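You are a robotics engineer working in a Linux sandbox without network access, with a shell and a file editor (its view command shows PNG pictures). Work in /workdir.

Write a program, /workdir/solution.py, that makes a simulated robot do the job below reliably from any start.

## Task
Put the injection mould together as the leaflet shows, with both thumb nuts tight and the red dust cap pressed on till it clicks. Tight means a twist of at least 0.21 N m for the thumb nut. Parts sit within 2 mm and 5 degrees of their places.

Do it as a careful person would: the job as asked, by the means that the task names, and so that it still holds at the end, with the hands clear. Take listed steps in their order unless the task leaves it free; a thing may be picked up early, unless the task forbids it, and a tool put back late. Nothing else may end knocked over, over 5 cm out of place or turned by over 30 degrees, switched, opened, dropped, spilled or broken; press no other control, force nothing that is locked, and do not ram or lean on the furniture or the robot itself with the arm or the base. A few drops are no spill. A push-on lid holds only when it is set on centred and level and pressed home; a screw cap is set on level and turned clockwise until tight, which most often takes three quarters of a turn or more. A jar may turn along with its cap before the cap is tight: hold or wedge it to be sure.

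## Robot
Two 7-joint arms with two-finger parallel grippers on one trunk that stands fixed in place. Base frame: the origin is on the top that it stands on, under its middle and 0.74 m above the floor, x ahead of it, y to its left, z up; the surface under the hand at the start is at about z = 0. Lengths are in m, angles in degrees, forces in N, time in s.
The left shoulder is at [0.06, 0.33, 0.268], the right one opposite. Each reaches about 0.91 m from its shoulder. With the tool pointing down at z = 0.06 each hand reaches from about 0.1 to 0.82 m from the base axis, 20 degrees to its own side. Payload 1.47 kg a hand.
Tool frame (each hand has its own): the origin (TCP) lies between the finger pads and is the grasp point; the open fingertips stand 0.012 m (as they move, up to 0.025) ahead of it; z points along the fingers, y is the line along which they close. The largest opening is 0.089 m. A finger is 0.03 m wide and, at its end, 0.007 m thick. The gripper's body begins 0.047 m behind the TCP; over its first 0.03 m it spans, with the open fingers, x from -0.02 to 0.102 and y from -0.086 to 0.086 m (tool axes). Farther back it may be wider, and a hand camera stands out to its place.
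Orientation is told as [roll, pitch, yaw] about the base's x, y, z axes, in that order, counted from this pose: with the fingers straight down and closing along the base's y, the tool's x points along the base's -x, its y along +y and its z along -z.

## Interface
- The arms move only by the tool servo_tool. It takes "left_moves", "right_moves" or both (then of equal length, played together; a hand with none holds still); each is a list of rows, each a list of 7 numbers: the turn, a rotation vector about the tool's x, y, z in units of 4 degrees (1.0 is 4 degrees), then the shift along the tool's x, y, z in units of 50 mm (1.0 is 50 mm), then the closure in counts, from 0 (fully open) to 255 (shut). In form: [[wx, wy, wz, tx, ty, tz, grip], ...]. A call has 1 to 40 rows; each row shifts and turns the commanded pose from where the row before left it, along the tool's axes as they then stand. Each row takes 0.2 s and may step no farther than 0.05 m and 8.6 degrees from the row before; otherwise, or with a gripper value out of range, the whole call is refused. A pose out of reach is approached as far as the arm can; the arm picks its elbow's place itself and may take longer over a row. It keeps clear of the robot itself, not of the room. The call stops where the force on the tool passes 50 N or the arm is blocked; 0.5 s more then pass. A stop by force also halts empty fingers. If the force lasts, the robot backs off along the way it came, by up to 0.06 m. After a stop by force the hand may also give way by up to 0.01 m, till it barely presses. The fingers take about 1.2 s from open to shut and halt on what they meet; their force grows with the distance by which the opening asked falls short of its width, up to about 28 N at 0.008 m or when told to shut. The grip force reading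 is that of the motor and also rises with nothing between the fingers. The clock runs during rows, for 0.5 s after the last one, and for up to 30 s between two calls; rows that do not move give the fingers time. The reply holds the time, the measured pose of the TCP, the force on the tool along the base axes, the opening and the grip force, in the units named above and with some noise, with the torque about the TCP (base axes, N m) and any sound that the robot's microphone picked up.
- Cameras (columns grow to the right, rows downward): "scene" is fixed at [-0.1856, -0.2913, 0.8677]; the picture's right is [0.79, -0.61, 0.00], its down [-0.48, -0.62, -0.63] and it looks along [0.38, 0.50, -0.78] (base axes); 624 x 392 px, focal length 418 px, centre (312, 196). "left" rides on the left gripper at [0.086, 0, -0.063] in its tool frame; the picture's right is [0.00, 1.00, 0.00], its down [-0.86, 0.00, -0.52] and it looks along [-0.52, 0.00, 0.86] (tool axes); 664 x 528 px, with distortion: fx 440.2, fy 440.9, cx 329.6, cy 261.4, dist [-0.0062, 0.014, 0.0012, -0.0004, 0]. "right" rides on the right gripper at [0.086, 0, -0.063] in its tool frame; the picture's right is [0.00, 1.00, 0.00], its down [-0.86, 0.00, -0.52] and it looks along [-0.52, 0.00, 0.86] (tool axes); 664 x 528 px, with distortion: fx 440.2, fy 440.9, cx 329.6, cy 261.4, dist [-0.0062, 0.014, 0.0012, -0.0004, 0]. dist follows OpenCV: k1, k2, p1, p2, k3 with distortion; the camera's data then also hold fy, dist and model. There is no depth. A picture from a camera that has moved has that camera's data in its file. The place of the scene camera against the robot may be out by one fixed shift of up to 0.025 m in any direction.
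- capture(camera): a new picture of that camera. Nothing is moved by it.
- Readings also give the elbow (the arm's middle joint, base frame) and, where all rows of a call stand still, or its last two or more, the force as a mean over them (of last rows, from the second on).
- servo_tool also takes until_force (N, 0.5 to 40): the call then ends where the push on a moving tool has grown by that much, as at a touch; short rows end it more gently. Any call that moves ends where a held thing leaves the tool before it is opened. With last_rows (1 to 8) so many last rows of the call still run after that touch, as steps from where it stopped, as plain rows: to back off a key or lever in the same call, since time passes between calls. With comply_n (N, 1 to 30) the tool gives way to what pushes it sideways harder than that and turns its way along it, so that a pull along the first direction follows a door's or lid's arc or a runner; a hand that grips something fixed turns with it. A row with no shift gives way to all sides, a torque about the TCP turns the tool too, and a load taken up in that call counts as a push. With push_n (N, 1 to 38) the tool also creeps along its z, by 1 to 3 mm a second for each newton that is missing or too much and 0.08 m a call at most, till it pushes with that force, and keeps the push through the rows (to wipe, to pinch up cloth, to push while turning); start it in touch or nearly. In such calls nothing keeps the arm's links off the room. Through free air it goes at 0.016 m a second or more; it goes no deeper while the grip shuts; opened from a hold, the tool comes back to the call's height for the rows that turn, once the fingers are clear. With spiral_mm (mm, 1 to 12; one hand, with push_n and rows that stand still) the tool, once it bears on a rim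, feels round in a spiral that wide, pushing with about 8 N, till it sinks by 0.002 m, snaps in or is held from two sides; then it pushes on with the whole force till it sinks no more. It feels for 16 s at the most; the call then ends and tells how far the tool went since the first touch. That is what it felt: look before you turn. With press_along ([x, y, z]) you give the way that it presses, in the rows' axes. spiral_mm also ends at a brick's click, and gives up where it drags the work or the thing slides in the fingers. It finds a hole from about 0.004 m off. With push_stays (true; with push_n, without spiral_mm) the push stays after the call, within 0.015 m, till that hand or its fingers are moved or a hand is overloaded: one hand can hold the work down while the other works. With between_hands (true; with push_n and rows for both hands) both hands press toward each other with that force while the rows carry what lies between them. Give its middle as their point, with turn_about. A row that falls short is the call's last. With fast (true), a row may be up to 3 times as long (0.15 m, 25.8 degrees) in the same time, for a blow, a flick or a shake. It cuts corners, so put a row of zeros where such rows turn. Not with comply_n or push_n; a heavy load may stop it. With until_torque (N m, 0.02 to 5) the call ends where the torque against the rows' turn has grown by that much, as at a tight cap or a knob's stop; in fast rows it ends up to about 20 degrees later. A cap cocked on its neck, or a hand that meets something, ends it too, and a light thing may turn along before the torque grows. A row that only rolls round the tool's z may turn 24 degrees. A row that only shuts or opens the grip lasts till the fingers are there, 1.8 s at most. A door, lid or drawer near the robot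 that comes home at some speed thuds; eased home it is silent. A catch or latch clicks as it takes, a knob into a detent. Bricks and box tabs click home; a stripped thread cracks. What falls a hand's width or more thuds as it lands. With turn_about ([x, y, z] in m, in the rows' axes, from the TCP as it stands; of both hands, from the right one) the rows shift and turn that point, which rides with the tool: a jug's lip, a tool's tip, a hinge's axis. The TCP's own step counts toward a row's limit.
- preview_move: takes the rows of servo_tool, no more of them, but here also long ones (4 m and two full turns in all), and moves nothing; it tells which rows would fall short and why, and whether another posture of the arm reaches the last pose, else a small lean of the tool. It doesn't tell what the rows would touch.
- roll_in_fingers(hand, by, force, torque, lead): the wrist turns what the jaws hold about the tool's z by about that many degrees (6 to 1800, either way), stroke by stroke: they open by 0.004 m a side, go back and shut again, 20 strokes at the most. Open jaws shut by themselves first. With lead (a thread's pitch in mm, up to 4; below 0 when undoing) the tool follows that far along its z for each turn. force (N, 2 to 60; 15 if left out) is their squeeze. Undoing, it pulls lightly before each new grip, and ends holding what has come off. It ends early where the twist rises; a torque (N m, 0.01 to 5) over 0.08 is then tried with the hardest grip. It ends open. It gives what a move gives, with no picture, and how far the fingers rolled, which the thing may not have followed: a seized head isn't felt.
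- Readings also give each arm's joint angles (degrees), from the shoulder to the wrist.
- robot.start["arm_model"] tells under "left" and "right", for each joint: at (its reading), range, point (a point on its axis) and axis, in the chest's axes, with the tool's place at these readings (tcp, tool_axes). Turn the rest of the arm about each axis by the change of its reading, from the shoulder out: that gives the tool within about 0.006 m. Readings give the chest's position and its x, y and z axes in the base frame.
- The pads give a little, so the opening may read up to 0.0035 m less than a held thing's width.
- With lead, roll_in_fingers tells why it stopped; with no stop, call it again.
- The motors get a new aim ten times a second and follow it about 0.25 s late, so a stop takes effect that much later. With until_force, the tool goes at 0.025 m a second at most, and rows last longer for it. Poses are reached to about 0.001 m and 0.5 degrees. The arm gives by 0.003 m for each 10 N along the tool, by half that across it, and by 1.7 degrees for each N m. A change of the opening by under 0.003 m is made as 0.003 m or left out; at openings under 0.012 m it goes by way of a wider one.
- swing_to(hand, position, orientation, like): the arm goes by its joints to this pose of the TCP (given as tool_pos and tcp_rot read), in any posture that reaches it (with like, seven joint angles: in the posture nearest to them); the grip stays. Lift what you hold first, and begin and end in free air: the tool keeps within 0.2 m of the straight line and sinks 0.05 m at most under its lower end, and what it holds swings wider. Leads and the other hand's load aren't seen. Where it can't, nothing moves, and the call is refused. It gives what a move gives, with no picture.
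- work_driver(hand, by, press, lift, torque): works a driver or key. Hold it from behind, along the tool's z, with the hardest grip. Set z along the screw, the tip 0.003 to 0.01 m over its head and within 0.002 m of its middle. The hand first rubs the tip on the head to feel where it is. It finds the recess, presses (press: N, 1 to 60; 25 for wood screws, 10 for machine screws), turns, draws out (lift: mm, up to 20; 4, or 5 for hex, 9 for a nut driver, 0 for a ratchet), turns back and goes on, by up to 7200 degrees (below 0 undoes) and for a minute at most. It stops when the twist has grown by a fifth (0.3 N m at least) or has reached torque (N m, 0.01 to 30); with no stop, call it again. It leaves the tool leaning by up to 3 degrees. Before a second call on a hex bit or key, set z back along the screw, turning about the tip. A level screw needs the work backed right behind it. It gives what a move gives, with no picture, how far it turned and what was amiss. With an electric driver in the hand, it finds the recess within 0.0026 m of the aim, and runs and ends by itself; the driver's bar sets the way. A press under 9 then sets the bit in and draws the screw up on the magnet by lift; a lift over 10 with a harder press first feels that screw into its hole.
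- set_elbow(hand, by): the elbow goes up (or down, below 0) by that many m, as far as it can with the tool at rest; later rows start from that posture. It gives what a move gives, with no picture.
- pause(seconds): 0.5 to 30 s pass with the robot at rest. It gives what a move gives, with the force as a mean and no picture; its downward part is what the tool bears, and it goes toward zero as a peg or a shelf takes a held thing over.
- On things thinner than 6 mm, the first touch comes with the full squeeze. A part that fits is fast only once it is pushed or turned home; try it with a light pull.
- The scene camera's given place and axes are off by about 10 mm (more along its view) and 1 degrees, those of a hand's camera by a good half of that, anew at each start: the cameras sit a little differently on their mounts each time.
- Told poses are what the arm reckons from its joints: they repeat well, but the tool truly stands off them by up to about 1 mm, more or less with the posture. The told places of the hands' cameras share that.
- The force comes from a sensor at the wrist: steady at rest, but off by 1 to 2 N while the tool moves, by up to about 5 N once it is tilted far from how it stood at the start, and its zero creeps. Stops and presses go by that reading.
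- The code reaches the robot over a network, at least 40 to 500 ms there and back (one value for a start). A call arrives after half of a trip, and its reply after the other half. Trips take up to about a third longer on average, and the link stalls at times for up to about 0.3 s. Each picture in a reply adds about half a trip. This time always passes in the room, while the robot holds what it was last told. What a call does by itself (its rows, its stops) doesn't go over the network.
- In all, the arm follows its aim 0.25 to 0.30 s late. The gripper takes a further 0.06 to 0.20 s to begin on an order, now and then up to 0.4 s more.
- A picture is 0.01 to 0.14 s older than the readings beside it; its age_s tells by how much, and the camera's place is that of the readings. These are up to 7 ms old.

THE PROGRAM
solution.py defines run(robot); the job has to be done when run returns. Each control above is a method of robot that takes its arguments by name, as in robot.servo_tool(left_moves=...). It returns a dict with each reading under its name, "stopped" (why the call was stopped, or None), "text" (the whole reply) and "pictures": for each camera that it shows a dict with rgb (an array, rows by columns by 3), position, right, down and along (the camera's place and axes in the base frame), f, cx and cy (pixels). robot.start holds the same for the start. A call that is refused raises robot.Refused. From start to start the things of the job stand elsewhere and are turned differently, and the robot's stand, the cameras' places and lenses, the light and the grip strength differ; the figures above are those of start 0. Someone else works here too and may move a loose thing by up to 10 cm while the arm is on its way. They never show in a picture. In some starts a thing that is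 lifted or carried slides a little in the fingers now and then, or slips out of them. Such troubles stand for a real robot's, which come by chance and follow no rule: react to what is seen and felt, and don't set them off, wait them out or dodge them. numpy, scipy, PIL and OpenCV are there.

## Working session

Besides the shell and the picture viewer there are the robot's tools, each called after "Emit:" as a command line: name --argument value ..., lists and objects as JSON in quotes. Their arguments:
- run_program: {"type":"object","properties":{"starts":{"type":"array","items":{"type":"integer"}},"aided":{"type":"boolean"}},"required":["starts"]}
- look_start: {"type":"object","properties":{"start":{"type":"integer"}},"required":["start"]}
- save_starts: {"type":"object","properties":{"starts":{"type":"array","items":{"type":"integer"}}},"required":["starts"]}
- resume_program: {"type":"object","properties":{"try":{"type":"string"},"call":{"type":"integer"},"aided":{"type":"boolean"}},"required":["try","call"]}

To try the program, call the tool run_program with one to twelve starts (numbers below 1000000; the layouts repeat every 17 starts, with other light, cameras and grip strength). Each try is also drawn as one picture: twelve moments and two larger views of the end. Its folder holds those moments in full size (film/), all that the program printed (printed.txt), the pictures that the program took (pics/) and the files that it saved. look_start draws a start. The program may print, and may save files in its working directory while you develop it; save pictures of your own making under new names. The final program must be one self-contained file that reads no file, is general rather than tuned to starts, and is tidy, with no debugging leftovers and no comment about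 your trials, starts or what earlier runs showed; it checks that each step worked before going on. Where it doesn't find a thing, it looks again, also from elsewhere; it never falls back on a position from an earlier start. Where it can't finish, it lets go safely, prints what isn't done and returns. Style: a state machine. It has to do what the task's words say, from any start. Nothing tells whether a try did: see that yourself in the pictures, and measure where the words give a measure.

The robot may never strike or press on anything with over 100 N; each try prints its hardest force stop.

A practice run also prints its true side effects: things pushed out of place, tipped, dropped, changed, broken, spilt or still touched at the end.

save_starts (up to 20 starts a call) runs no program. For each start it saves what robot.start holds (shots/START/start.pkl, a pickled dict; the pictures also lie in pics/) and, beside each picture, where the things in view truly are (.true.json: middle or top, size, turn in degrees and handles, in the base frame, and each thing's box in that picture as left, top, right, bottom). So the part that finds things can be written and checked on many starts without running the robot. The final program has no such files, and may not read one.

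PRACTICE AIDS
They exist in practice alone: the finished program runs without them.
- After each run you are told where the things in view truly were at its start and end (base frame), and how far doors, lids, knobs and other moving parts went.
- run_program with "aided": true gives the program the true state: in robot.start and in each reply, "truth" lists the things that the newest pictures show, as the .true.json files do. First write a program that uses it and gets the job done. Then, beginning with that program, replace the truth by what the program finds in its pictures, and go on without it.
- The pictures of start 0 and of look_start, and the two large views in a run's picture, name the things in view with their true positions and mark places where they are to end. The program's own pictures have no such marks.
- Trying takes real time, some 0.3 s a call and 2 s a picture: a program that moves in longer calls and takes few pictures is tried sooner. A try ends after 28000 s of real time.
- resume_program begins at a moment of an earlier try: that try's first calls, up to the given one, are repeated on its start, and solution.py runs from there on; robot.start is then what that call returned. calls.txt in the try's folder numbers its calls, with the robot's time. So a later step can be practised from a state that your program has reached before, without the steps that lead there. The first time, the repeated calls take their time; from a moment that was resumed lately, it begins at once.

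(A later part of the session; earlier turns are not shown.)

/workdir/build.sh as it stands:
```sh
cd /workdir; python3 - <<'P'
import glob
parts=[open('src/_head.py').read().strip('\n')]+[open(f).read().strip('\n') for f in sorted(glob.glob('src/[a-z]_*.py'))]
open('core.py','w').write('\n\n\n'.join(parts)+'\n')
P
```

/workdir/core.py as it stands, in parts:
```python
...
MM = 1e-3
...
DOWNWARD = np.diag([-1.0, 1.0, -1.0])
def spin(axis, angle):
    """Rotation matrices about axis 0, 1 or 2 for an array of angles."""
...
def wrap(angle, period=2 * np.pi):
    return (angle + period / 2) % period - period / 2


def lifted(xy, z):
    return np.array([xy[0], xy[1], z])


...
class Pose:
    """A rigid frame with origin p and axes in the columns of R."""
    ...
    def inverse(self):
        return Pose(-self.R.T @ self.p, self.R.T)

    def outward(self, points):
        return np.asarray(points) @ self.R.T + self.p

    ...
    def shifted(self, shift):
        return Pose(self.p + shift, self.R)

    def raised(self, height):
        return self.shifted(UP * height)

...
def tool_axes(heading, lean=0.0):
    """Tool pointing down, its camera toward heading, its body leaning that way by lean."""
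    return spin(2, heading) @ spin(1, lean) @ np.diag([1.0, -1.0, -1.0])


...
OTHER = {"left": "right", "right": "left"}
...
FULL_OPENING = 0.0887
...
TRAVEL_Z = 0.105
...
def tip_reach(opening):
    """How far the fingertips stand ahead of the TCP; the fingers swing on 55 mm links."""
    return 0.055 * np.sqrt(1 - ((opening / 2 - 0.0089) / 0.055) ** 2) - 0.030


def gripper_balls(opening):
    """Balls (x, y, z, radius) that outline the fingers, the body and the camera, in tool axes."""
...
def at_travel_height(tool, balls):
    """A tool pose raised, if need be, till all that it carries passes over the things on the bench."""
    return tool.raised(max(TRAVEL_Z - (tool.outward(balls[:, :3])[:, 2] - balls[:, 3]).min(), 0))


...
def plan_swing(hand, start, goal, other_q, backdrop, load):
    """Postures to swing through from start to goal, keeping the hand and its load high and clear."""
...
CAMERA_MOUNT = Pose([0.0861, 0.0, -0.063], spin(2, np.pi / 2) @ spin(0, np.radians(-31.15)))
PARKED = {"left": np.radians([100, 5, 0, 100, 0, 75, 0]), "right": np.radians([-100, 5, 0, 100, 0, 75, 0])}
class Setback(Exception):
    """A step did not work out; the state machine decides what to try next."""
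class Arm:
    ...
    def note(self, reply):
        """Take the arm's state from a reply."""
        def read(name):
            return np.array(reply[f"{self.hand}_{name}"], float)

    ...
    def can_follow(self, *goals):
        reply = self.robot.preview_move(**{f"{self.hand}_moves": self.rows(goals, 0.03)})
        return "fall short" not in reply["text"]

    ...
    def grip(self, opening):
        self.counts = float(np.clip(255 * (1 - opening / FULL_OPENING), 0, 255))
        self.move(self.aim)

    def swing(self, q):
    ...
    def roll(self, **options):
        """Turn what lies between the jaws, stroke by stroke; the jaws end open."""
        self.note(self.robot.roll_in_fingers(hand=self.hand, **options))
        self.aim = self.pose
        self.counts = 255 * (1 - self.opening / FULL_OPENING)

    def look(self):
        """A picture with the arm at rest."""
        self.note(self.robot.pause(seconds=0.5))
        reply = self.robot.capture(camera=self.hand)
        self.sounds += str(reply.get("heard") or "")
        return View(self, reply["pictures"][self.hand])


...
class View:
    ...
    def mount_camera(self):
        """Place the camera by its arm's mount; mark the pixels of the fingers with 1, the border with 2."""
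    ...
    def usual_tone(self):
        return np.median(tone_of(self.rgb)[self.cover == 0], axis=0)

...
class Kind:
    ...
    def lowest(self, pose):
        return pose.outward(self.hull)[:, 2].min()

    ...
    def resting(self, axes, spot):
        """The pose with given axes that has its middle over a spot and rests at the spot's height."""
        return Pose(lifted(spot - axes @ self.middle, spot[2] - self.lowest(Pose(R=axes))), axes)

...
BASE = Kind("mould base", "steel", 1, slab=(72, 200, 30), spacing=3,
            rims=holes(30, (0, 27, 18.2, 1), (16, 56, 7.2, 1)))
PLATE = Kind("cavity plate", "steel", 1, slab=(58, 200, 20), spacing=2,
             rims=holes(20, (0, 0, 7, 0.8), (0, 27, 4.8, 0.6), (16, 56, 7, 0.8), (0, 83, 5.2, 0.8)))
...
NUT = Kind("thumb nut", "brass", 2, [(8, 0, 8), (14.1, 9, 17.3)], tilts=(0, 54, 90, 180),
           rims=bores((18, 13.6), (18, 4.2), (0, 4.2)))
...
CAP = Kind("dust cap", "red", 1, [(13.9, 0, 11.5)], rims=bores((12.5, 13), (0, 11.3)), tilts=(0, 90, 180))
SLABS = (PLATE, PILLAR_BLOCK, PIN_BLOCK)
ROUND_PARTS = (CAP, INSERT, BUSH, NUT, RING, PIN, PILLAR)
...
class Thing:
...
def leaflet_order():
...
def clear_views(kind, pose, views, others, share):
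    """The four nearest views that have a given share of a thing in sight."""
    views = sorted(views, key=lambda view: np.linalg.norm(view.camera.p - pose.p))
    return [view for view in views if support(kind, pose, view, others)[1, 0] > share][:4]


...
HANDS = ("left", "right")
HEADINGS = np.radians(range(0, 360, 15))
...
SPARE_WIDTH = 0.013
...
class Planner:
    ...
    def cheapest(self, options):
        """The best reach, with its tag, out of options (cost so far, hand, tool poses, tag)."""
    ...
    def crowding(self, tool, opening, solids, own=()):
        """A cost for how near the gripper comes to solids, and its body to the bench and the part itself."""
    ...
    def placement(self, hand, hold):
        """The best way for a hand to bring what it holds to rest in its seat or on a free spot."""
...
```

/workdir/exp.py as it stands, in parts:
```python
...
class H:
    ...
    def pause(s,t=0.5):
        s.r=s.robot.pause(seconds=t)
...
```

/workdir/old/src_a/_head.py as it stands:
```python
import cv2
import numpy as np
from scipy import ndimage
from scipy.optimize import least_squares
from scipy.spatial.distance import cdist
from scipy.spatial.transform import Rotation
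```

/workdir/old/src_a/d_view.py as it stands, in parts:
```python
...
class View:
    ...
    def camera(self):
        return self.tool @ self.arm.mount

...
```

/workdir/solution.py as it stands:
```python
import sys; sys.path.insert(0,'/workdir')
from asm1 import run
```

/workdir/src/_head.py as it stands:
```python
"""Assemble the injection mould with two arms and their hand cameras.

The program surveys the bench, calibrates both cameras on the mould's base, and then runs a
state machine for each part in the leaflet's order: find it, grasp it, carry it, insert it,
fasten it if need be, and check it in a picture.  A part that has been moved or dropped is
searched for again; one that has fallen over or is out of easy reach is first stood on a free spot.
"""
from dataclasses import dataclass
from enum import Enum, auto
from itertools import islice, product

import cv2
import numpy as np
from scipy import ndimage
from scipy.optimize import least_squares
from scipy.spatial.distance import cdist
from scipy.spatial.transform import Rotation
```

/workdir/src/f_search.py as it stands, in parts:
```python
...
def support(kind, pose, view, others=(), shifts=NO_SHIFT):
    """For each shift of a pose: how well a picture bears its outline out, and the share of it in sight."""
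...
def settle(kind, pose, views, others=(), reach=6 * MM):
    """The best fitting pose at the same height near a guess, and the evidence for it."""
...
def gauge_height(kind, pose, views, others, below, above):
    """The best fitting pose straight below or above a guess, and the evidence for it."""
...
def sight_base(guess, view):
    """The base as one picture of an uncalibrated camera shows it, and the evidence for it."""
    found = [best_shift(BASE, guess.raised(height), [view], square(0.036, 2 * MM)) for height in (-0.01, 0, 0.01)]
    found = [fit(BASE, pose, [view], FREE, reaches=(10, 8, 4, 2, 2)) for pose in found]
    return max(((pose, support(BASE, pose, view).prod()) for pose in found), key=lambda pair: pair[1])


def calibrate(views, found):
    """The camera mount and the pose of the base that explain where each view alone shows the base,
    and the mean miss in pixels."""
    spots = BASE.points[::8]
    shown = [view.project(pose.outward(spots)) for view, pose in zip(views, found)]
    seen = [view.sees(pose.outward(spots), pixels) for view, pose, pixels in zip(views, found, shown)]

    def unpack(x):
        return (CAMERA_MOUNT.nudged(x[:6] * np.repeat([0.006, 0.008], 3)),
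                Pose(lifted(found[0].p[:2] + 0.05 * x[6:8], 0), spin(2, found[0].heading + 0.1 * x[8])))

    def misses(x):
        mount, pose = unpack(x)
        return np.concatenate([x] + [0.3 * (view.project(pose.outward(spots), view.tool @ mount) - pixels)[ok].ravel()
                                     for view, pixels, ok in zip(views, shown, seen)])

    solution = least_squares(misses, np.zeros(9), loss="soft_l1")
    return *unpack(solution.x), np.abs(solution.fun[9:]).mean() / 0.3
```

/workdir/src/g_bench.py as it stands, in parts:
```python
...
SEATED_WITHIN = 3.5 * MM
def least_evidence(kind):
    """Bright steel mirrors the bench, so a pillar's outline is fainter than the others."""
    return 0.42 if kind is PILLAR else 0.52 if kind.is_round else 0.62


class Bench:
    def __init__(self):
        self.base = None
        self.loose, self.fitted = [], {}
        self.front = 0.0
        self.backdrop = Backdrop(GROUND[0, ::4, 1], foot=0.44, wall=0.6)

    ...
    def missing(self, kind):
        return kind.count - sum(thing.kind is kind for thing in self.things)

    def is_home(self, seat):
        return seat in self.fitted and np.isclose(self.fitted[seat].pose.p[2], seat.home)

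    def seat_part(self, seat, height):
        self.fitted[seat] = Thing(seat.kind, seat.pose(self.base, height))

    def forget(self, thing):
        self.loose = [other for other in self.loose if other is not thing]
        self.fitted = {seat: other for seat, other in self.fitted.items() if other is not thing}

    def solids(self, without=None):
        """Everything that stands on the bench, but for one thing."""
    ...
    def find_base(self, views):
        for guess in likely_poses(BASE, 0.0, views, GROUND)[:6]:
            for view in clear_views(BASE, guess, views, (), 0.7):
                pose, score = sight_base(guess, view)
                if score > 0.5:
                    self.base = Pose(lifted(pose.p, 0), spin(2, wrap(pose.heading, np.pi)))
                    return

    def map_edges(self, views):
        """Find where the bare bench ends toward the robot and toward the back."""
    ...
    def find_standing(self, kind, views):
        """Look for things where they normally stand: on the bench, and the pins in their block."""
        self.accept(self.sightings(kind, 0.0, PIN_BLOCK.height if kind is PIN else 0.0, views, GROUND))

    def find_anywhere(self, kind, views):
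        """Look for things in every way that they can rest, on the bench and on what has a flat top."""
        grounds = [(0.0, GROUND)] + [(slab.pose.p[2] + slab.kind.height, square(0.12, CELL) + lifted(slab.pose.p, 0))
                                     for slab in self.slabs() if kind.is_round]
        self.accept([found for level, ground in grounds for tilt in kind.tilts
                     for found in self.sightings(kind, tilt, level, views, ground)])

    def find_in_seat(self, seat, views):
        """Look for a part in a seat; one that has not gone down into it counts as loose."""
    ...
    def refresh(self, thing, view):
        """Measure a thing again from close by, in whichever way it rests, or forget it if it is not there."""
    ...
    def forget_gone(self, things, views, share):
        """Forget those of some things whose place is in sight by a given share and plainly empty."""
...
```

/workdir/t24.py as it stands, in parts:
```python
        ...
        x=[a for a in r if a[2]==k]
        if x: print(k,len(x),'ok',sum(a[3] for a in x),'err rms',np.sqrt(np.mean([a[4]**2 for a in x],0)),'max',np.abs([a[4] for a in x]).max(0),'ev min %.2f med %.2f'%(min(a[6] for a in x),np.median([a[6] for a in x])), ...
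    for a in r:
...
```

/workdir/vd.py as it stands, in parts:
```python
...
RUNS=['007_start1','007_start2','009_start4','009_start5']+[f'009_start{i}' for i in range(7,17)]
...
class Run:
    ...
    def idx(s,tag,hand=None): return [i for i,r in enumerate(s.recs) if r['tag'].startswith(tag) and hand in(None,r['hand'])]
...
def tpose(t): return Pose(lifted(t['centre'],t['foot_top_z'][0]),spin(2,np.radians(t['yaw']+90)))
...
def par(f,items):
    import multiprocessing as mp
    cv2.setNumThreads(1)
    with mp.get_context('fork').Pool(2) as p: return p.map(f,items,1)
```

```bash
cd /workdir && cat > src/i_job.py <<'E'
# --------------------------------------------------------------------------
# The state machine
# --------------------------------------------------------------------------
MOST_SETBACKS = 10
TOUCH = 8.0
NUT_TORQUE, NUT_PITCH = 0.3, 1.25
CAP_FORCES = (14.0, 24.0, 34.0)
FULL_HEIGHT = np.array([(0.0, 0.0, 0.025, 0.0)])


class State(Enum):
    CHOOSE = auto()
    SURVEY = auto()
    CALIBRATE = auto()
    TAKE_STOCK = auto()
    SEARCH = auto()
    APPROACH = auto()
    GRASP = auto()
    CARRY = auto()
    INSERT = auto()
    SET_DOWN = auto()
    VERIFY = auto()
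    TIGHTEN = auto()
    PRESS = auto()
    INSPECT = auto()
    RECOVER = auto()
    FINISH = auto()
    DONE = auto()


def station(point, heading):
    return Pose(point, tool_axes(np.radians(heading)))


def sweep_along():
    """Stations from which each hand sees its side of the bench, looking one way and then the other."""
    return [((hand,), station((0.33, side * y, 0.28), side * heading))
            for hand, side in zip(HANDS, (1, -1))
            for y, heading in ((0.6, 90), (0.36, 90), (0.12, 90), (-0.05, -90), (0.2, -90), (0.45, -90))]


def sweep_across(middle):
    """Stations from which each hand sees its side of the bench from the back and from the front."""
    return [((hand,), station((x, middle + side * y, 0.22), heading))
            for hand, side in zip(HANDS, (1, -1)) for x, heading, ys in ((0.3, 0, (1, 2, 3)), (0.34, 180, (3, 2, 1)))
            for y in 0.18 * np.array(ys) - 0.1]


def stations_round(point, height, headings):
    """Stations from which a hand's camera has a point near the middle of its picture."""
    return [(HANDS, station(lifted(point + (0.5 * height - 0.055) * spin(2, np.radians(heading))[:, 0], height),
                            heading)) for heading in headings]


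class Job:
    """Each state is the method of the same name, which returns the next state."""

    def __init__(self, robot):
        self.robot = robot
        self.arms = {hand: Arm(robot, hand) for hand in HANDS}
        self.arm = self.arms["left"]
        self.bench = Bench()
        self.planner = Planner(self.bench)
        self.seats = leaflet_order()
        self.seat = self.thing = self.reach = self.hold = None
        self.is_holding = self.is_inspected = False
        self.views, self.searches = [], []
        self.setbacks, self.searched_for = Counter(), set()

    def run(self):
        state = State.CHOOSE
        while state is not State.DONE:
            try:
                state = getattr(self, state.name.lower())()
            except (Setback, self.robot.Refused) as trouble:
                print(f"{state.name.lower()}: {trouble}")
                self.setbacks[self.seat] += 1
                if state is State.FINISH:
                    break
                state = State.RECOVER if self.setbacks[self.seat] <= MOST_SETBACKS else State.FINISH
        undone = [seat.kind.name for seat in self.seats if not self.bench.is_home(seat)]
        print(f"Not done: {', '.join(undone)}." if undone else "The mould is assembled.")

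    # Steps that several states share

    def load(self):
        return self.hold.balls if self.is_holding else np.zeros((0, 4))

    def move(self, *goals, **options):
        if not self.arm.move(*goals, **options):
            raise Setback(self.arm.stopped)

    def rise(self):
        arm = self.arm
        over = at_travel_height(arm.aim, np.concatenate([gripper_balls(arm.opening), self.load()]))
        if over.p[2] > arm.aim.p[2] + 2 * MM:
            self.move(over)

    def travel(self, hand, posture):
        """Swing a hand to a posture, with the other one out of the way."""
        other = self.arms[OTHER[hand]]
        self.rise()
        for arm, goal in ((other, PARKED[other.hand]), (self.arms[hand], posture)):
            if goal is not PARKED[arm.hand] or np.abs(arm.q - goal).max() > 0.3:
                self.arm = arm
                path = plan_swing(arm.hand, arm.q, goal, self.arms[OTHER[arm.hand]].q, self.bench.backdrop, self.load())
                if path is None or not all(arm.swing(q) for q in path):
                    raise Setback("no clear way" if path is None else arm.stopped)
        self.arm = self.arms[hand]

    def go_over(self, reach, depth=0.0):
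        """Swing to the start of a reach and make sure that the arm can follow it down and back."""
        self.planner.failed.append(reach)
        self.travel(reach.hand, reach.posture)
        low = reach.tool.raised(-depth)
        if not self.arm.can_follow(low, low.raised(self.arm.aim.p[2] - low.p[2])):
            raise Setback("the arm cannot follow the way down")
        self.planner.failed.remove(reach)

    def look_from(self, stations):
        """Views from those stations (hands, tool pose) that one of their hands can reach."""
        views = []
        for hands, tool in stations:
            cost = self.planner.crowding(tool, FULL_OPENING, ())
            reach = self.planner.cheapest((cost + 0.15 * (hand != self.arm.hand), hand, [tool], None)
                                          for hand in hands)[0]
            if reach:
                try:
                    self.travel(reach.hand, reach.posture)
                except self.robot.Refused:
                    continue
                if self.arm.opening < 0.08:
                    self.arm.grip(FULL_OPENING)
                views.append(self.arm.look())
        return views

    def plan_search(self, near=None):
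        """Line up rounds of stations: round a point, then over the whole bench."""
        self.views = []
        self.searches = [sweep_along(), sweep_across(self.bench.base.p[1])]
        if near is not None:
            self.searches.insert(0, stations_round(near, 0.22, (90, 0, -90, 180)))

    def check_hold(self):
        if not -4 * MM < self.arm.opening - self.hold.width < 2.5 * MM:
            self.is_holding = False
            self.plan_search(self.arm.pose.p)
            raise Setback(f"the {self.hold.kind.name} is not in the fingers")

    def held_pose(self):
        return self.arm.pose @ self.hold.pose

    def let_go(self):
        self.arm.grip(self.arm.opening + SPARE_WIDTH)
        self.is_holding = False

    # The states

    def choose(self):
        """Decide what comes next in the leaflet's order."""
        bench = self.bench
        if bench.base is None:
            return State.SURVEY
        if any(arm.base is None for arm in self.arms.values()):
            return State.CALIBRATE
        self.seat = seat = next((seat for seat in self.seats if not bench.is_home(seat)), None)
        if self.searches and any(bench.missing(kind) for kind in SLABS + ROUND_PARTS):
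            return State.SEARCH
        if (seat is None or seat.kind is PLATE) and not self.is_inspected:
            return State.INSPECT
        if seat is None:
            return State.FINISH
        if seat in bench.fitted:
            return State.TIGHTEN if seat.kind is NUT else State.PRESS
        things = [thing for thing in bench.loose if thing.kind is seat.kind]
        if not things and seat not in self.searched_for:
            self.searched_for.add(seat)
            self.plan_search()
            return State.SEARCH
        plan = self.planner.grasp(things, seat)
        if plan is None:
            print(f"No {seat.kind.name} is {'within reach' if things else 'to be found'}.")
            return State.FINISH
        self.reach, self.thing, self.hold = plan
        return State.APPROACH

    def survey(self):
        """Look over the bench and find the mould's base."""
        self.travel("left", PARKED["left"])
        for stations in (sweep_along(), sweep_across(0.0)):
            self.views += self.look_from(stations)
            for arm in self.arms.values():
                tones = [view.usual_tone() for view in self.views if view.arm is arm]
                if not tones:
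                    raise Setback(f"the {arm.hand} hand reaches no place to look from")
                arm.bench_tone = np.median(tones, axis=0)
            self.bench.find_base(self.views)
            if self.bench.base is not None:
                return State.CALIBRATE
        print("The mould's base is not to be found.")
        return State.FINISH

    def calibrate(self):
        """Find how each camera sits on its hand from pictures of the base."""
        base = self.bench.base
        for arm in (self.arm, self.arms[OTHER[self.arm.hand]]):
            self.views += self.look_from(
                ((arm.hand,), station(base.outward((0, y, z)), heading)) for y, z, heading in (
                    (0.05, 0.15, 90), (0.12, 0.24, 90), (0, 0.15, 0), (-0.05, 0.15, -90), (-0.12, 0.24, -90),
                    (0, 0.15, 180)))
            views = [view for view in self.views if view.arm is arm and support(BASE, base, view)[1, 0] > 0.6
                     and np.linalg.norm(view.camera.p - base.p) < 0.45]
            sights = [(view, pose) for view in views for pose, score in [sight_base(base, view)] if score > 0.5]
            mount, found, miss = find_mount(*zip(*sights)) if len(sights) >= 3 else (None, None, np.inf)
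            if miss > 1.0:
                raise Setback(f"the {arm.hand} camera's pictures of the base do not agree")
            arm.mount, arm.base = mount, found
            self.bench.base = found
        return State.TAKE_STOCK

    def take_stock(self):
        """Find the parts in the pictures taken so far."""
        for view in self.views:
            view.mount_camera()
        for kind in SLABS:
            self.bench.find_standing(kind, self.views)
        self.bench.map_edges(self.views)
        for kind in ROUND_PARTS:
            self.bench.find_standing(kind, self.views)
        self.searches = [sweep_across(self.bench.base.p[1])]
        return State.CHOOSE

    def search(self):
        """Look for whatever is missing from the next round of stations."""
        bench = self.bench
        self.views += self.look_from(self.searches.pop(0))
        bench.forget_gone(bench.loose, self.views, 0.7)
        for seat in self.seats[:self.seats.index(self.seat) + 1] if self.seat else ():
            if seat not in bench.fitted and bench.missing(seat.kind):
                bench.find_in_seat(seat, self.views)
        for kind in SLABS + ROUND_PARTS:
            if bench.missing(kind):
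                bench.find_anywhere(kind, self.views)
        return State.CHOOSE

    def approach(self):
        """Hover over the chosen part and make sure that it and its neighbours are where they were."""
        bench, thing, before = self.bench, self.thing, Thing(self.thing.kind, self.thing.pose)
        self.searches = []
        self.go_over(self.reach)
        self.arm.grip(self.hold.width + SPARE_WIDTH)
        view = self.arm.look()
        near = [other for other in bench.loose if np.linalg.norm(other.middle - thing.middle) < 0.17]
        bench.refresh(thing, view)
        bench.forget_gone([other for other in near if other is not thing], [view], 0.7)
        for other in near:
            if other not in bench.loose:
                self.plan_search(other.middle)
                self.views.append(view)
                raise Setback(f"the {other.kind.name} is no longer where it was")
        change = thing.pose @ before.pose.inverse()
        if np.linalg.norm(thing.middle - before.middle) > 6 * MM or np.trace(change.R) < 2.96:
            raise Setback(f"the {thing.kind.name} has shifted")
        self.reach.tool = change @ self.reach.tool
        return State.GRASP

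    def grasp(self):
        """Go down round the part, shut the fingers and see how it sits between them."""
        arm, hold, tool = self.arm, self.hold, self.reach.tool
        self.bench.forget(self.thing)
        self.is_inspected = False
        if not arm.move(tool, until_force=TOUCH) and np.linalg.norm(arm.pose.p - tool.p) > 3 * MM:
            self.planner.failed.append(self.reach)
            self.plan_search(tool.p)
            raise Setback(f"something is in the way of the {hold.kind.name}")
        arm.grip(0.0)
        view = arm.look()
        self.check_hold()
        self.is_holding = True
        expected = tool @ hold.pose
        pose, score = settle(hold.kind, expected, [view], self.bench.solids(), 2 * MM)
        hold.pose = arm.pose.inverse() @ (pose if score > 0.25 else expected)
        return State.CARRY

    def carry(self):
        """Bring the part just over its seat or a free spot, and see whether it has slid in the fingers."""
        arm, hold = self.arm, self.hold
        self.reach = self.planner.placement(arm.hand, hold)
        if self.reach is None:
            hold.seat = None
            self.rise()
            raise Setback(f"no way to put the {hold.kind.name} down")
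        self.go_over(self.reach, 4 * MM)
        self.check_hold()
        sunk = hold.seat.entry - hold.seat.rest if hold.seat else 0.0
        arm.move(self.reach.tool.raised(sunk + 0.015), until_force=TOUCH)
        view = arm.look()
        self.check_hold()
        pose, score = gauge_height(hold.kind, self.held_pose(), [view], self.bench.solids(), 0.014, 0.003)
        if score > 0.3:
            hold.pose = arm.pose.inverse() @ pose
        return State.INSERT if hold.seat else State.SET_DOWN

    def insert(self):
        """Lower the part into its seat, feeling for the way in if it bears on a rim."""
        arm, hold, seat = self.arm, self.hold, self.hold.seat
        part = self.reach.tool @ hold.pose
        twist = 0.0 if hold.kind.is_round else wrap(arm.base.heading - part.heading, np.pi)
        over = Pose(seat.pose(arm.base, seat.entry + 4 * MM).p, spin(2, twist) @ part.R) @ hold.pose.inverse()
        arm.sounds = ""
        arm.move(over, over.raised(seat.rest - seat.entry - 8 * MM), step=3 * MM, until_force=TOUCH)
        for feels_left in (2, 1, 0):
            self.check_hold()
            if self.held_pose().p[2] < seat.rest + SEATED_WITHIN:
                self.let_go()
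                return State.VERIFY
            if feels_left:
                arm.move(arm.aim, rest=8, push_n=10, spiral_mm=3, press_along=(-arm.aim.R[2]).tolist())
        self.planner.failed.append(self.reach)
        raise Setback(f"the {hold.kind.name} does not go in")

    def set_down(self):
        """Put the part on the bench, to take it again in a better way."""
        arm, kind = self.arm, self.hold.kind
        arm.move(arm.aim.raised(-kind.lowest(self.held_pose()) - 4 * MM), step=2 * MM, until_force=3.0)
        self.check_hold()
        part = self.held_pose()
        self.let_go()
        self.bench.loose.append(Thing(kind, kind.resting(part.R, lifted(part.outward(kind.middle), 0))))
        self.setbacks[self.seat] += 1
        return State.RECOVER if self.setbacks[self.seat] <= MOST_SETBACKS else State.FINISH

    def verify(self):
        """Draw the open hand back and see the part in its seat."""
        seat = self.seat
        self.move(self.reach.tool.raised(seat.entry - seat.rest + 0.03))
        view = self.arm.look()
        self.bench.find_in_seat(seat, [view])
        if seat not in self.bench.fitted:
            self.plan_search(seat.pose(self.bench.base, 0).p)
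            raise Setback(f"the {seat.kind.name} is not in its seat")
        return State.CHOOSE

    def reach_seated(self, tip_height, opening, headings, all_round=False):
        """Bring an upright hand over the current seat, ready to put its fingertips at a height."""
        point = self.seat.pose(self.bench.base, tip_height + tip_reach(opening)).p
        options = []
        for hand in HANDS:
            tools = [Pose(point, tool_axes(heading)) for heading in headings]
            reaches = [self.planner.reach(hand, [at_travel_height(tool, gripper_balls(opening)), tool])
                       for tool in tools]
            costs = [reach.cost if reach else np.inf for reach in reaches]
            options.append(((max if all_round else min)(costs) + 0.15 * (hand != self.arm.hand),
                            reaches[np.argmin(costs)]))
        cost, reach = min(options, key=lambda option: option[0])
        if not np.isfinite(cost):
            raise Setback(f"no hand reaches the {self.seat.kind.name}")
        self.go_over(reach)
        self.arm.grip(opening)
        return reach.tool.shifted(self.arm.base.p - self.bench.base.p)

    def tighten(self):
        """Turn a nut down its stud till it takes the torque, and see that it then lies on the plate."""
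        seat, tips = self.seat, NUT.grips[-1][1] - 0.5 * MM
        tool = self.reach_seated(seat.home + tips, NUT.grips[-1][0] + SPARE_WIDTH, HEADINGS[::3], all_round=True)
        arm, nut = self.arm, self.bench.fitted[seat]
        is_tight = False
        for _ in range(8):
            tool = Pose(tool.p, tool_axes((arm.aim @ Pose(R=DOWNWARD)).heading + np.pi))
            self.move(Pose(lifted(arm.aim.p, tool.p[2] + 0.035), arm.aim.R), tool.raised(0.035))
            pose, score = gauge_height(NUT, seat.pose(arm.base, seat.home), [arm.look()], self.bench.solids(nut),
                                       3 * MM, seat.entry - seat.home)
            if score < least_evidence(NUT):
                self.bench.forget(nut)
                self.plan_search(tool.p)
                raise Setback("the nut is not on its stud")
            gap = max(pose.p[2] - seat.home, 0)
            if is_tight and gap < 2.5 * MM:
                self.bench.seat_part(seat, seat.home)
                return State.CHOOSE
            self.move(tool.raised(gap + 2 * MM), until_force=TOUCH)
            if is_tight:
                arm.roll(by=-360, force=60, lead=-NUT_PITCH)
            arm.roll(by=1800, force=20, torque=NUT_TORQUE, lead=NUT_PITCH)
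            is_tight = "rose to the torque" in arm.text
        raise Setback("the nut does not get tight")

    def press(self):
        """Press on the cap with shut fingers, harder each time, till it clicks."""
        seat = self.seat
        if "snap" not in self.arm.sounds:
            tool = self.reach_seated(seat.home + CAP.height, 0.0, HEADINGS[::3])
            arm = self.arm
            self.move(tool.raised(0.008), until_force=TOUCH)
            arm.sounds = ""
            for force in CAP_FORCES:
                if arm.move(tool.raised(-0.015), step=1.5 * MM, until_force=force):
                    raise Setback("the fingers did not meet the cap")
                if "snap" in arm.sounds:
                    break
        self.bench.seat_part(seat, seat.home)
        return State.CHOOSE

    def inspect(self):
        """See from both ends that all that has been fitted is still in place."""
        bench = self.bench
        views = self.look_from(stations_round(bench.base.p, 0.18, (90, -90)))
        fitted = dict(bench.fitted)
        bench.forget_gone(fitted.values(), views, 0.35)
        for seat in fitted:
            if seat not in bench.fitted:
                self.plan_search(bench.base.p)
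                raise Setback(f"the {seat.kind.name} is no longer in its seat")
        self.is_inspected = True
        return State.CHOOSE

    def recover(self):
        """Get the hand clear after a setback, and go on with what it still holds."""
        if self.is_holding:
            self.check_hold()
            if self.setbacks[self.seat] % 4 == 0:
                self.hold.seat = None
            return State.CARRY
        if self.arm.pose.p[2] < TRAVEL_Z:
            self.let_go()
        self.rise()
        return State.CHOOSE

    def finish(self):
        """Put down what is still held, and take both hands away."""
        if self.is_holding:
            self.arm.move(self.arm.aim.raised(-self.hold.kind.lowest(self.held_pose()) - 4 * MM), until_force=3.0)
            self.let_go()
        self.travel(self.arm.hand, PARKED[self.arm.hand])
        return State.DONE


def run(robot):
    Job(robot).run()
E
python3 - <<'E'
def sub(f,a,b):
    s=open(f).read();assert s.count(a)==1,(f,a,s.count(a));open(f,'w').write(s.replace(a,b))
sub('/workdir/src/f_search.py','def calibrate(views, found):','def find_mount(views, found):')
sub('/workdir/src/_head.py','from dataclasses','from collections import Counter\nfrom dataclasses')
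sub('/workdir/src/i_job.py','FULL_HEIGHT = np.array([(0.0, 0.0, 0.025, 0.0)])\n','')
sub('/workdir/src/g_bench.py','''        self.front = 0.0
''','''        self.front = -0.1
''')
E
sh build.sh; python3 -c "import core"
```

```text
(no output)
```

```bash
cd /workdir && python3 - <<'E'
def sub(f,a,b):
    s=open(f).read();assert s.count(a)==1,(f,a,s.count(a));open(f,'w').write(s.replace(a,b))
J='/workdir/src/i_job.py'
s=open(J).read();a=s.index('    def tighten(self):');b=s.index('    def press(self):')
s=s[:a]+'''    def tighten(self):
        """Turn a nut down its stud till it takes the torque, and see that it then lies on the plate."""
        seat, nut = self.seat, self.bench.fitted[self.seat]
        width, head, _ = NUT.grips[-1]
        is_tight = False
        for _ in range(8):
            tool = self.reach_seated(seat.home + head, width + SPARE_WIDTH, all_round=True)
            self.move(tool.raised(0.035))
            pose, score = gauge_height(NUT, seat.pose(self.arm.base, seat.home), [self.arm.look()],
                                       self.bench.solids(nut), 3 * MM, seat.entry - seat.home)
            if score < least_evidence(NUT):
                self.bench.forget(nut)
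                self.plan_search(tool.p)
                raise Setback("the nut is not on its stud")
            gap = max(pose.p[2] - seat.home, 0)
            if is_tight and gap < SEATED_WITHIN:
                self.bench.seat_part(seat, seat.home)
                return State.CHOOSE
            self.move(tool.raised(gap), until_force=TOUCH)
            self.arm.roll(by=1800, force=20, torque=NUT_TORQUE, lead=NUT_PITCH)
            is_tight = "rose to the torque" in self.arm.text
        raise Setback("the nut does not get tight")

'''+s[b:]
open(J,'w').write(s)
sub(J,'def reach_seated(self, tip_height, opening, headings, all_round=False):','def reach_seated(self, tip_height, opening, all_round=False):')
sub(J,'for heading in headings]\n            reaches','for heading in HEADINGS[::3]]\n            reaches')
sub(J,'seat.home + CAP.height, 0.0, HEADINGS[::3])','seat.home + CAP.height, 0.0)')
sub(J,'''        self.searches = []
        self.go_over(self.reach)''','''        self.go_over(self.reach)''')
sub(J,'''            self.is_holding = False
            self.plan_search(self.arm.pose.p)''','''            self.let_go()
            self.plan_search(self.arm.pose.p)''')
sub(J,'self.arm.grip(self.arm.opening + SPARE_WIDTH)','self.arm.grip(max(self.arm.opening, self.hold.width) + SPARE_WIDTH)')
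sub(J,'''        if self.is_holding:
            self.check_hold()
''','''        self.arm.wait()
        if self.is_holding:
            self.check_hold()
''')
sub(J,'''        if self.arm.pose.p[2] < TRAVEL_Z:
            self.let_go()
''','')
sub(J,'for seat in self.seats[:self.seats.index(self.seat) + 1] if self.seat else ():','for seat in self.seats:')
sub(J,'self.travel("left", PARKED["left"])','self.travel("right", PARKED["right"])')
sub(J,'''        plan = self.planner.grasp(things, seat)
''','''        place = seat.pose(bench.base, 0).p
        in_the_way = [thing for thing in things if np.linalg.norm((thing.middle - place)[:2]) < 0.025]
        plan = self.planner.grasp(in_the_way or things, seat)
''')
sub('/workdir/src/c_arm.py','''    def look(self):
        """A picture with the arm at rest."""
        self.note(self.robot.pause(seconds=0.5))
''','''    def wait(self):
        self.note(self.robot.pause(seconds=0.5))

    def look(self):
        """A picture with the arm at rest."""
        self.wait()
''')
E
cat > tail.py <<'E'


# ---- development only: logging and recording ----
import sys, pickle, time, traceback, os
np.set_printoptions(suppress=True, precision=1, linewidth=200)
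KINDS = {k.name: k for k in (*SLABS, *ROUND_PARTS)}
class Spy:
    def __init__(s, robot): s.r = robot; s.start = robot.start; s.Refused = robot.Refused; s.n = 0; s.t = 0; s.truth = None; s.job = None
    def __getattr__(s, n):
        def f(**kw):
            s.n += 1
            try: r = getattr(s.r, n)(**kw)
            except s.Refused as e: print('   REFUSED', s.n, n, str(e)[:200]); raise
            s.t = r.get('time_s', s.t); s.last = r
            if n == 'capture':
                a = s.job.arms[kw['camera']]; s.truth = r.get('truth')
                s.job.recs.append(dict({k: v for k, v in r['pictures'][a.hand].items() if k != 'rgb'}, call=s.n, hand=a.hand, p=a.pose.p, R=a.pose.R, q=a.q, opening=a.opening, truth=s.truth, tag=s.job.tag))
            if r.get('heard'): print('   HEARD', s.n, n, r['heard'])
            if n == 'preview_move' and 'fall short' in r['text']: print('   PREVIEW', r['text'][:250].replace('\n', ' '))
            opts = {k: v for k, v in kw.items() if k in ('push_n', 'until_force', 'by')}
            if r.get('stopped') or 'push_n' in kw or n == 'roll_in_fingers':
                h = s.job.arm.hand; j = s.job
                print('   call', s.n, n, opts, (r.get('stopped') or '')[:75], 'tcp', (np.array(r[h + '_tool_pos']) - (j.arm.base.p if j.arm.base else 0)) * 1e3, 'F', r[h + '_contact_force'],
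                      [l[:110] for l in r['text'].split('chest axes')[-1].split('\n')[1:] if not l.startswith('stopped') and 'truth' not in l])
            return r
        return f
def desc(r):
    R = r.tool.R; return f"{r.hand} hd {np.degrees(np.arctan2(R[0,1],-R[1,1])):.0f} lean {np.degrees(np.arctan2(-R[2,0],-R[2,2])):.0f} c {r.cost:.2f}"
def pack(t): return t.kind.name, t.pose.p, t.pose.R
_gauge, _settle = gauge_height, settle
def gauge_height(kind, pose, views, *a):
    p, s = _gauge(kind, pose, views, *a); print('   gauge', kind.name, len(views), (p.p - pose.p) * 1e3, '%.2f' % s); return p, s
class DevJob(Job):
    def __init__(s, robot):
        super().__init__(robot); robot.job = s; s.recs = []; s.snaps = []; s.tag = ''
        for st in State:
            if st is not State.DONE: setattr(s, st.name.lower(), s.logged(st, getattr(s, st.name.lower())))
    def snap(s, st):
        b = s.bench
        s.snaps.append(dict(state=st.name, call=s.robot.n, rec=len(s.recs), seat=s.seats.index(s.seat) if s.seat else None, hand=s.arm.hand, loose=[pack(t) for t in b.loose],
            fitted={s.seats.index(k): pack(t) for k, t in b.fitted.items()}, base=b.base and (b.base.p, b.base.R), front=b.front, backdrop=dict(b.backdrop.__dict__),
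            arms={h: dict(mount=(a.mount.p, a.mount.R), base=a.base and (a.base.p, a.base.R), bench_tone=a.bench_tone, counts=a.counts) for h, a in s.arms.items()}))
    def vs_truth(s, kind, middle):
        ts = [t for t in s.robot.truth or [] if t['name'] == kind.name]
        if not ts: return ''
        t = min(ts, key=lambda t: np.linalg.norm(t['centre'] - middle)); return f" | truth-est {(t['centre'] - middle) * 1e3} tilt {t['tilt']}"
    def logged(s, st, f):
        def g():
            s.tag = st.name.lower() + ' ' + (s.seat.kind.name if s.seat else ''); s.snap(st); t0 = time.process_time(); before = list(s.bench.loose)
            if st is not State.CHOOSE: print(f'{s.robot.n} {s.robot.t:.0f}s pic{len(s.recs)} {st.name}')
            nxt = f()
            if st is State.CHOOSE and nxt is State.APPROACH: print(f'== {s.seat.kind.name} {s.thing.middle * 1e3} tilt {np.degrees(s.thing.pose.tilt):.0f} {desc(s.reach)} {"" if s.hold.seat else "SHIFT"} cpu {time.process_time() - t0:.0f}')
            if st is State.CALIBRATE: print('  ', [(a.base.p[:2] * 1e3, np.degrees(a.base.heading).round(2), (a.mount.p - CAMERA_MOUNT.p) * 1e3) for a in s.arms.values()])
            if st in (State.TAKE_STOCK, State.SEARCH): print('   new', ' '.join(f'{t.kind.name}{t.middle * 1e3}/{np.degrees(t.pose.tilt):.0f}' for t in s.bench.loose if t not in before), 'gone', [t.kind.name for t in before if t not in s.bench.loose], 'missing', [k for k in KINDS if s.bench.missing(KINDS[k])], f'cpu {time.process_time() - t0:.0f}')
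            if st is State.APPROACH and s.robot.truth: print('  ', s.vs_truth(s.thing.kind, s.thing.middle))
            if st in (State.GRASP, State.CARRY): print('   held', s.hold.pose.p * 1e3, 'open %.1f' % (s.arm.opening * 1e3), desc(s.reach), s.vs_truth(s.hold.kind, s.held_pose().outward(s.hold.kind.middle)))
            if st is State.VERIFY and s.robot.truth: print('  ', s.vs_truth(s.seat.kind, s.bench.fitted[s.seat].middle))
            return nxt
        return g
def run(robot, Class=None):
    real = sys.stdout; sys.stdout = open('log.txt', 'w', buffering=1); job = (Class or DevJob)(Spy(robot))
    try: job.run()
    except Exception: traceback.print_exc(file=sys.stdout); raise
    finally:
        pickle.dump(dict(recs=job.recs, snaps=job.snaps, base=job.bench.base and job.bench.base.p), open('data.pkl', 'wb'))
        sys.stdout = real; print(open('log.txt').read().strip().split('\n')[-1], 'setbacks', sum(job.setbacks.values()))
E
cat > mk.sh <<'E'
cd /workdir; sh build.sh
if [ "$1" = final ]; then cp core.py solution.py; else cat core.py tail.py $2 > solution.py; fi
python3 -c "import solution"
E
sh mk.sh dev; cat > t28.py <<'E'
from vd import *
from t24 import bench_of
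def one(n):
    R=Run(n);out=[];seats=leaflet_order()
    for i in R.idx('hover')+R.idx('final')+R.idx('placed'):
        v=R.view(i);B=Bench();B.base=v.arm.base;tag=v.rec['tag']
        for t in v.rec['truth']:
            if t['name'] in KINDS and t['tilt']<10:
                th=Thing(KINDS[t['name']],tpose(t));th.t=t
                if th.pose.p[2]<.007: B.loose.append(th)
                else: s=min([s for s in seats if s.kind is th.kind],key=lambda s:np.linalg.norm(s.pose(B.base,0).p-th.pose.p));B.fitted[s]=th
        if tag.startswith('hover'):
            for th in B.loose:
                if np.linalg.norm((th.middle-v.tool.p)[:2])<.17 and clear_views(th.kind,th.pose,[v],B.solids(th),.7):
                    out.append(('near',th.kind.name,settle(th.kind,th.pose,[v],B.solids(th),.003)[1],n,i))
        else:
            for s in seats:
                th=B.fitted.get(s);oth=B.solids(th);g=s.pose(B.base,s.home)
                if th and clear_views(th.kind,th.pose,[v],oth,.35): out.append(('fitted',th.kind.name,settle(th.kind,th.pose,[v],oth,.003)[1],n,i))
                later=[x.kind for x in B.fitted if seats.index(x)>seats.index(s)]
                if not th and tag.startswith('placed') and all(k is s.kind for k in later) and seats.index(s)>=len([j for j in R.idx('placed') if j<=i])+(n in('009_start9','009_start14')) and clear_views(s.kind,g,[v],oth,.25):
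                    p,sc=gauge_height(s.kind,g,[v],oth,.002,s.entry-s.home+.002);out.append(('empty',s.kind.name,sc,n,i))
    return out
r=sum(par(one,RUNS),[])
for w in('near','fitted','empty'):
    for k in KINDS:
        x=sorted([a for a in r if a[:2]==(w,k)],key=lambda a:a[2]*(-1 if w=='empty' else 1))
        if x: print(w,k,len(x),'med %.2f'%np.median([a[2] for a in x]),[(round(float(a[2]),2),a[3][4:],a[4]) for a in x[:4]])
E
time python3 t28.py
```

```text
near cavity plate 16 med 0.91 [(0.85, 'start1', 24), (0.88, 'start7', 32), (0.89, 'start10', 92), (0.9, 'start1', 88)]
near pillar block 11 med 0.92 [(0.91, 'start12', 64), (0.91, 'start4', 80), (0.92, 'start8', 34), (0.92, 'start16', 72)]
near pin block 35 med 0.92 [(0.89, 'start11', 96), (0.9, 'start2', 122), (0.91, 'start9', 40), (0.91, 'start4', 40)]
near dust cap 39 med 0.91 [(0.84, 'start14', 98), (0.87, 'start9', 126), (0.87, 'start8', 42), (0.87, 'start9', 125)]
near core insert 32 med 0.80 [(0.72, 'start10', 24), (0.72, 'start13', 24), (0.72, 'start14', 22), (0.72, 'start16', 32)]
near sprue bush 22 med 0.87 [(0.79, 'start9', 80), (0.8, 'start7', 104), (0.83, 'start14', 90), (0.83, 'start11', 113)]
near thumb nut 45 med 0.88 [(0.79, 'start7', 72), (0.8, 'start1', 104), (0.82, 'start13', 108), (0.83, 'start12', 32)]
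near locating ring 28 med 0.90 [(0.84, 'start9', 96), (0.86, 'start9', 117), (0.86, 'start4', 40), (0.87, 'start4', 104)]
near core pin 42 med 0.72 [(0.62, 'start5', 40), (0.66, 'start11', 40), (0.66, 'start4', 40), (0.67, 'start10', 44)]
near guide pillar 98 med 0.71 [(0.45, 'start13', 56), (0.48, 'start11', 32), (0.52, 'start11', 32), (0.52, 'start10', 60)]
fitted cavity plate 136 med 0.79 [(0.7, 'start5', 119), (0.7, 'start4', 119), (0.7, 'start7', 119), (0.72, 'start2', 121)]
fitted dust cap 70 med 0.89 [(0.81, 'start9', 135), (0.83, 'start9', 136), (0.83, 'start10', 141), (0.84, 'start5', 137)]
fitted core insert 203 med 0.73 [(0.53, 'start2', 87), (0.59, 'start9', 87), (0.6, 'start5', 87), (0.6, 'start13', 71)]
fitted sprue bush 28 med 0.87 [(0.81, 'start9', 116), (0.83, 'start4', 127), (0.83, 'start5', 127), (0.83, 'start16', 131)]
fitted thumb nut 202 med 0.81 [(0.63, 'start8', 137), (0.65, 'start1', 119), (0.68, 'start1', 135), (0.68, 'start8', 137)]
fitted locating ring 84 med 0.87 [(0.73, 'start9', 133), (0.81, 'start9', 134), (0.81, 'start8', 137), (0.82, 'start2', 138)]
fitted core pin 312 med 0.58 [(0.36, 'start5', 139), (0.38, 'start2', 129), (0.4, 'start9', 116), (0.4, 'start2', 121)]
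fitted guide pillar 584 med 0.63 [(0.21, 'start2', 113), (0.34, 'start15', 105), (0.37, 'start15', 105), (0.38, 'start16', 131)]
empty cavity plate 110 med 0.24 [(0.41, 'start13', 55), (0.41, 'start16', 79), (0.37, 'start16', 55), (0.36, 'start1', 55)]
empty dust cap 179 med 0.08 [(0.45, 'start7', 55), (0.44, 'start8', 57), (0.43, 'start11', 39), (0.43, 'start12', 47)]
empty core insert 12 med 0.03 [(0.33, 'start2', 31), (0.07, 'start10', 35), (0.06, 'start8', 33), (0.05, 'start15', 33)]
empty sprue bush 152 med 0.11 [(0.54, 'start8', 73), (0.53, 'start7', 47), (0.52, 'start13', 55), (0.49, 'start1', 55)]
empty thumb nut 169 med 0.05 [(0.37, 'start16', 47), (0.31, 'start2', 95), (0.28, 'start2', 39), (0.27, 'start16', 63)]
empty locating ring 166 med 0.13 [(0.37, 'start16', 63), (0.35, 'start9', 63), (0.34, 'start11', 63), (0.33, 'start13', 63)]
empty core pin 66 med 0.18 [(0.62, 'start13', 39), (0.54, 'start7', 39), (0.52, 'start2', 47), (0.39, 'start2', 39)]
empty guide pillar 250 med 0.12 [(0.59, 'start15', 57), (0.52, 'start5', 39), (0.5, 'start10', 43), (0.45, 'start10', 43)]
real	1m23.200s
user	2m32.791s
sys	0m0.675s
```

```bash
cd /workdir && cat > ed.py <<'E'
def sub(f,a,b):
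    f=f if '/' in f or f=='tail.py' else __import__('glob').glob(f'/workdir/src/{f}_*.py')[0]
    s=open(f).read();assert s.count(a)==1,(f,a,s.count(a));open(f,'w').write(s.replace(a,b))
def between(f,a,b,new):
    f=__import__('glob').glob(f'/workdir/src/{f}_*.py')[0];s=open(f).read();i=s.index(a);j=s.index(b,i);open(f,'w').write(s[:i]+new+s[j:])
E
python3 - <<'E'
from ed import *
sub('i','self.is_holding = self.is_inspected = False','self.is_holding = False')
sub('i','self.setbacks, self.searched_for = Counter(), set()','self.setbacks = Counter()\n        self.begun, self.searched_for, self.inspected = set(), set(), set()')
sub('i','and not self.is_inspected:','and not self.inspected.issuperset(bench.fitted):')
sub('i','        self.is_inspected = False\n','')
sub('i','if seat not in bench.fitted and bench.missing(seat.kind):','if seat in self.begun and seat not in bench.fitted and bench.missing(seat.kind):')
sub('i','''        self.is_holding = True
''','''        self.is_holding = True
        self.begun.add(self.seat)
''')
between('i','    def inspect(self):','    def recover(self):','''    def inspect(self):
        """See from both ends that what has been fitted is still in place, before covering or leaving it."""
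        bench = self.bench
        views = self.look_from(stations_round(bench.base.p, 0.18, (90, -90)))
        seats = [seat for seat in bench.fitted if seat not in self.inspected]
        bench.forget_gone([bench.fitted[seat] for seat in seats], views, 0.35)
        for seat in seats:
            if seat not in bench.fitted:
                self.plan_search(bench.base.p)
                raise Setback(f"the {seat.kind.name} is no longer in its seat")
        self.inspected.update(seats)
        return State.CHOOSE

''')
E
sh mk.sh dev
```

```text
(no output)
```

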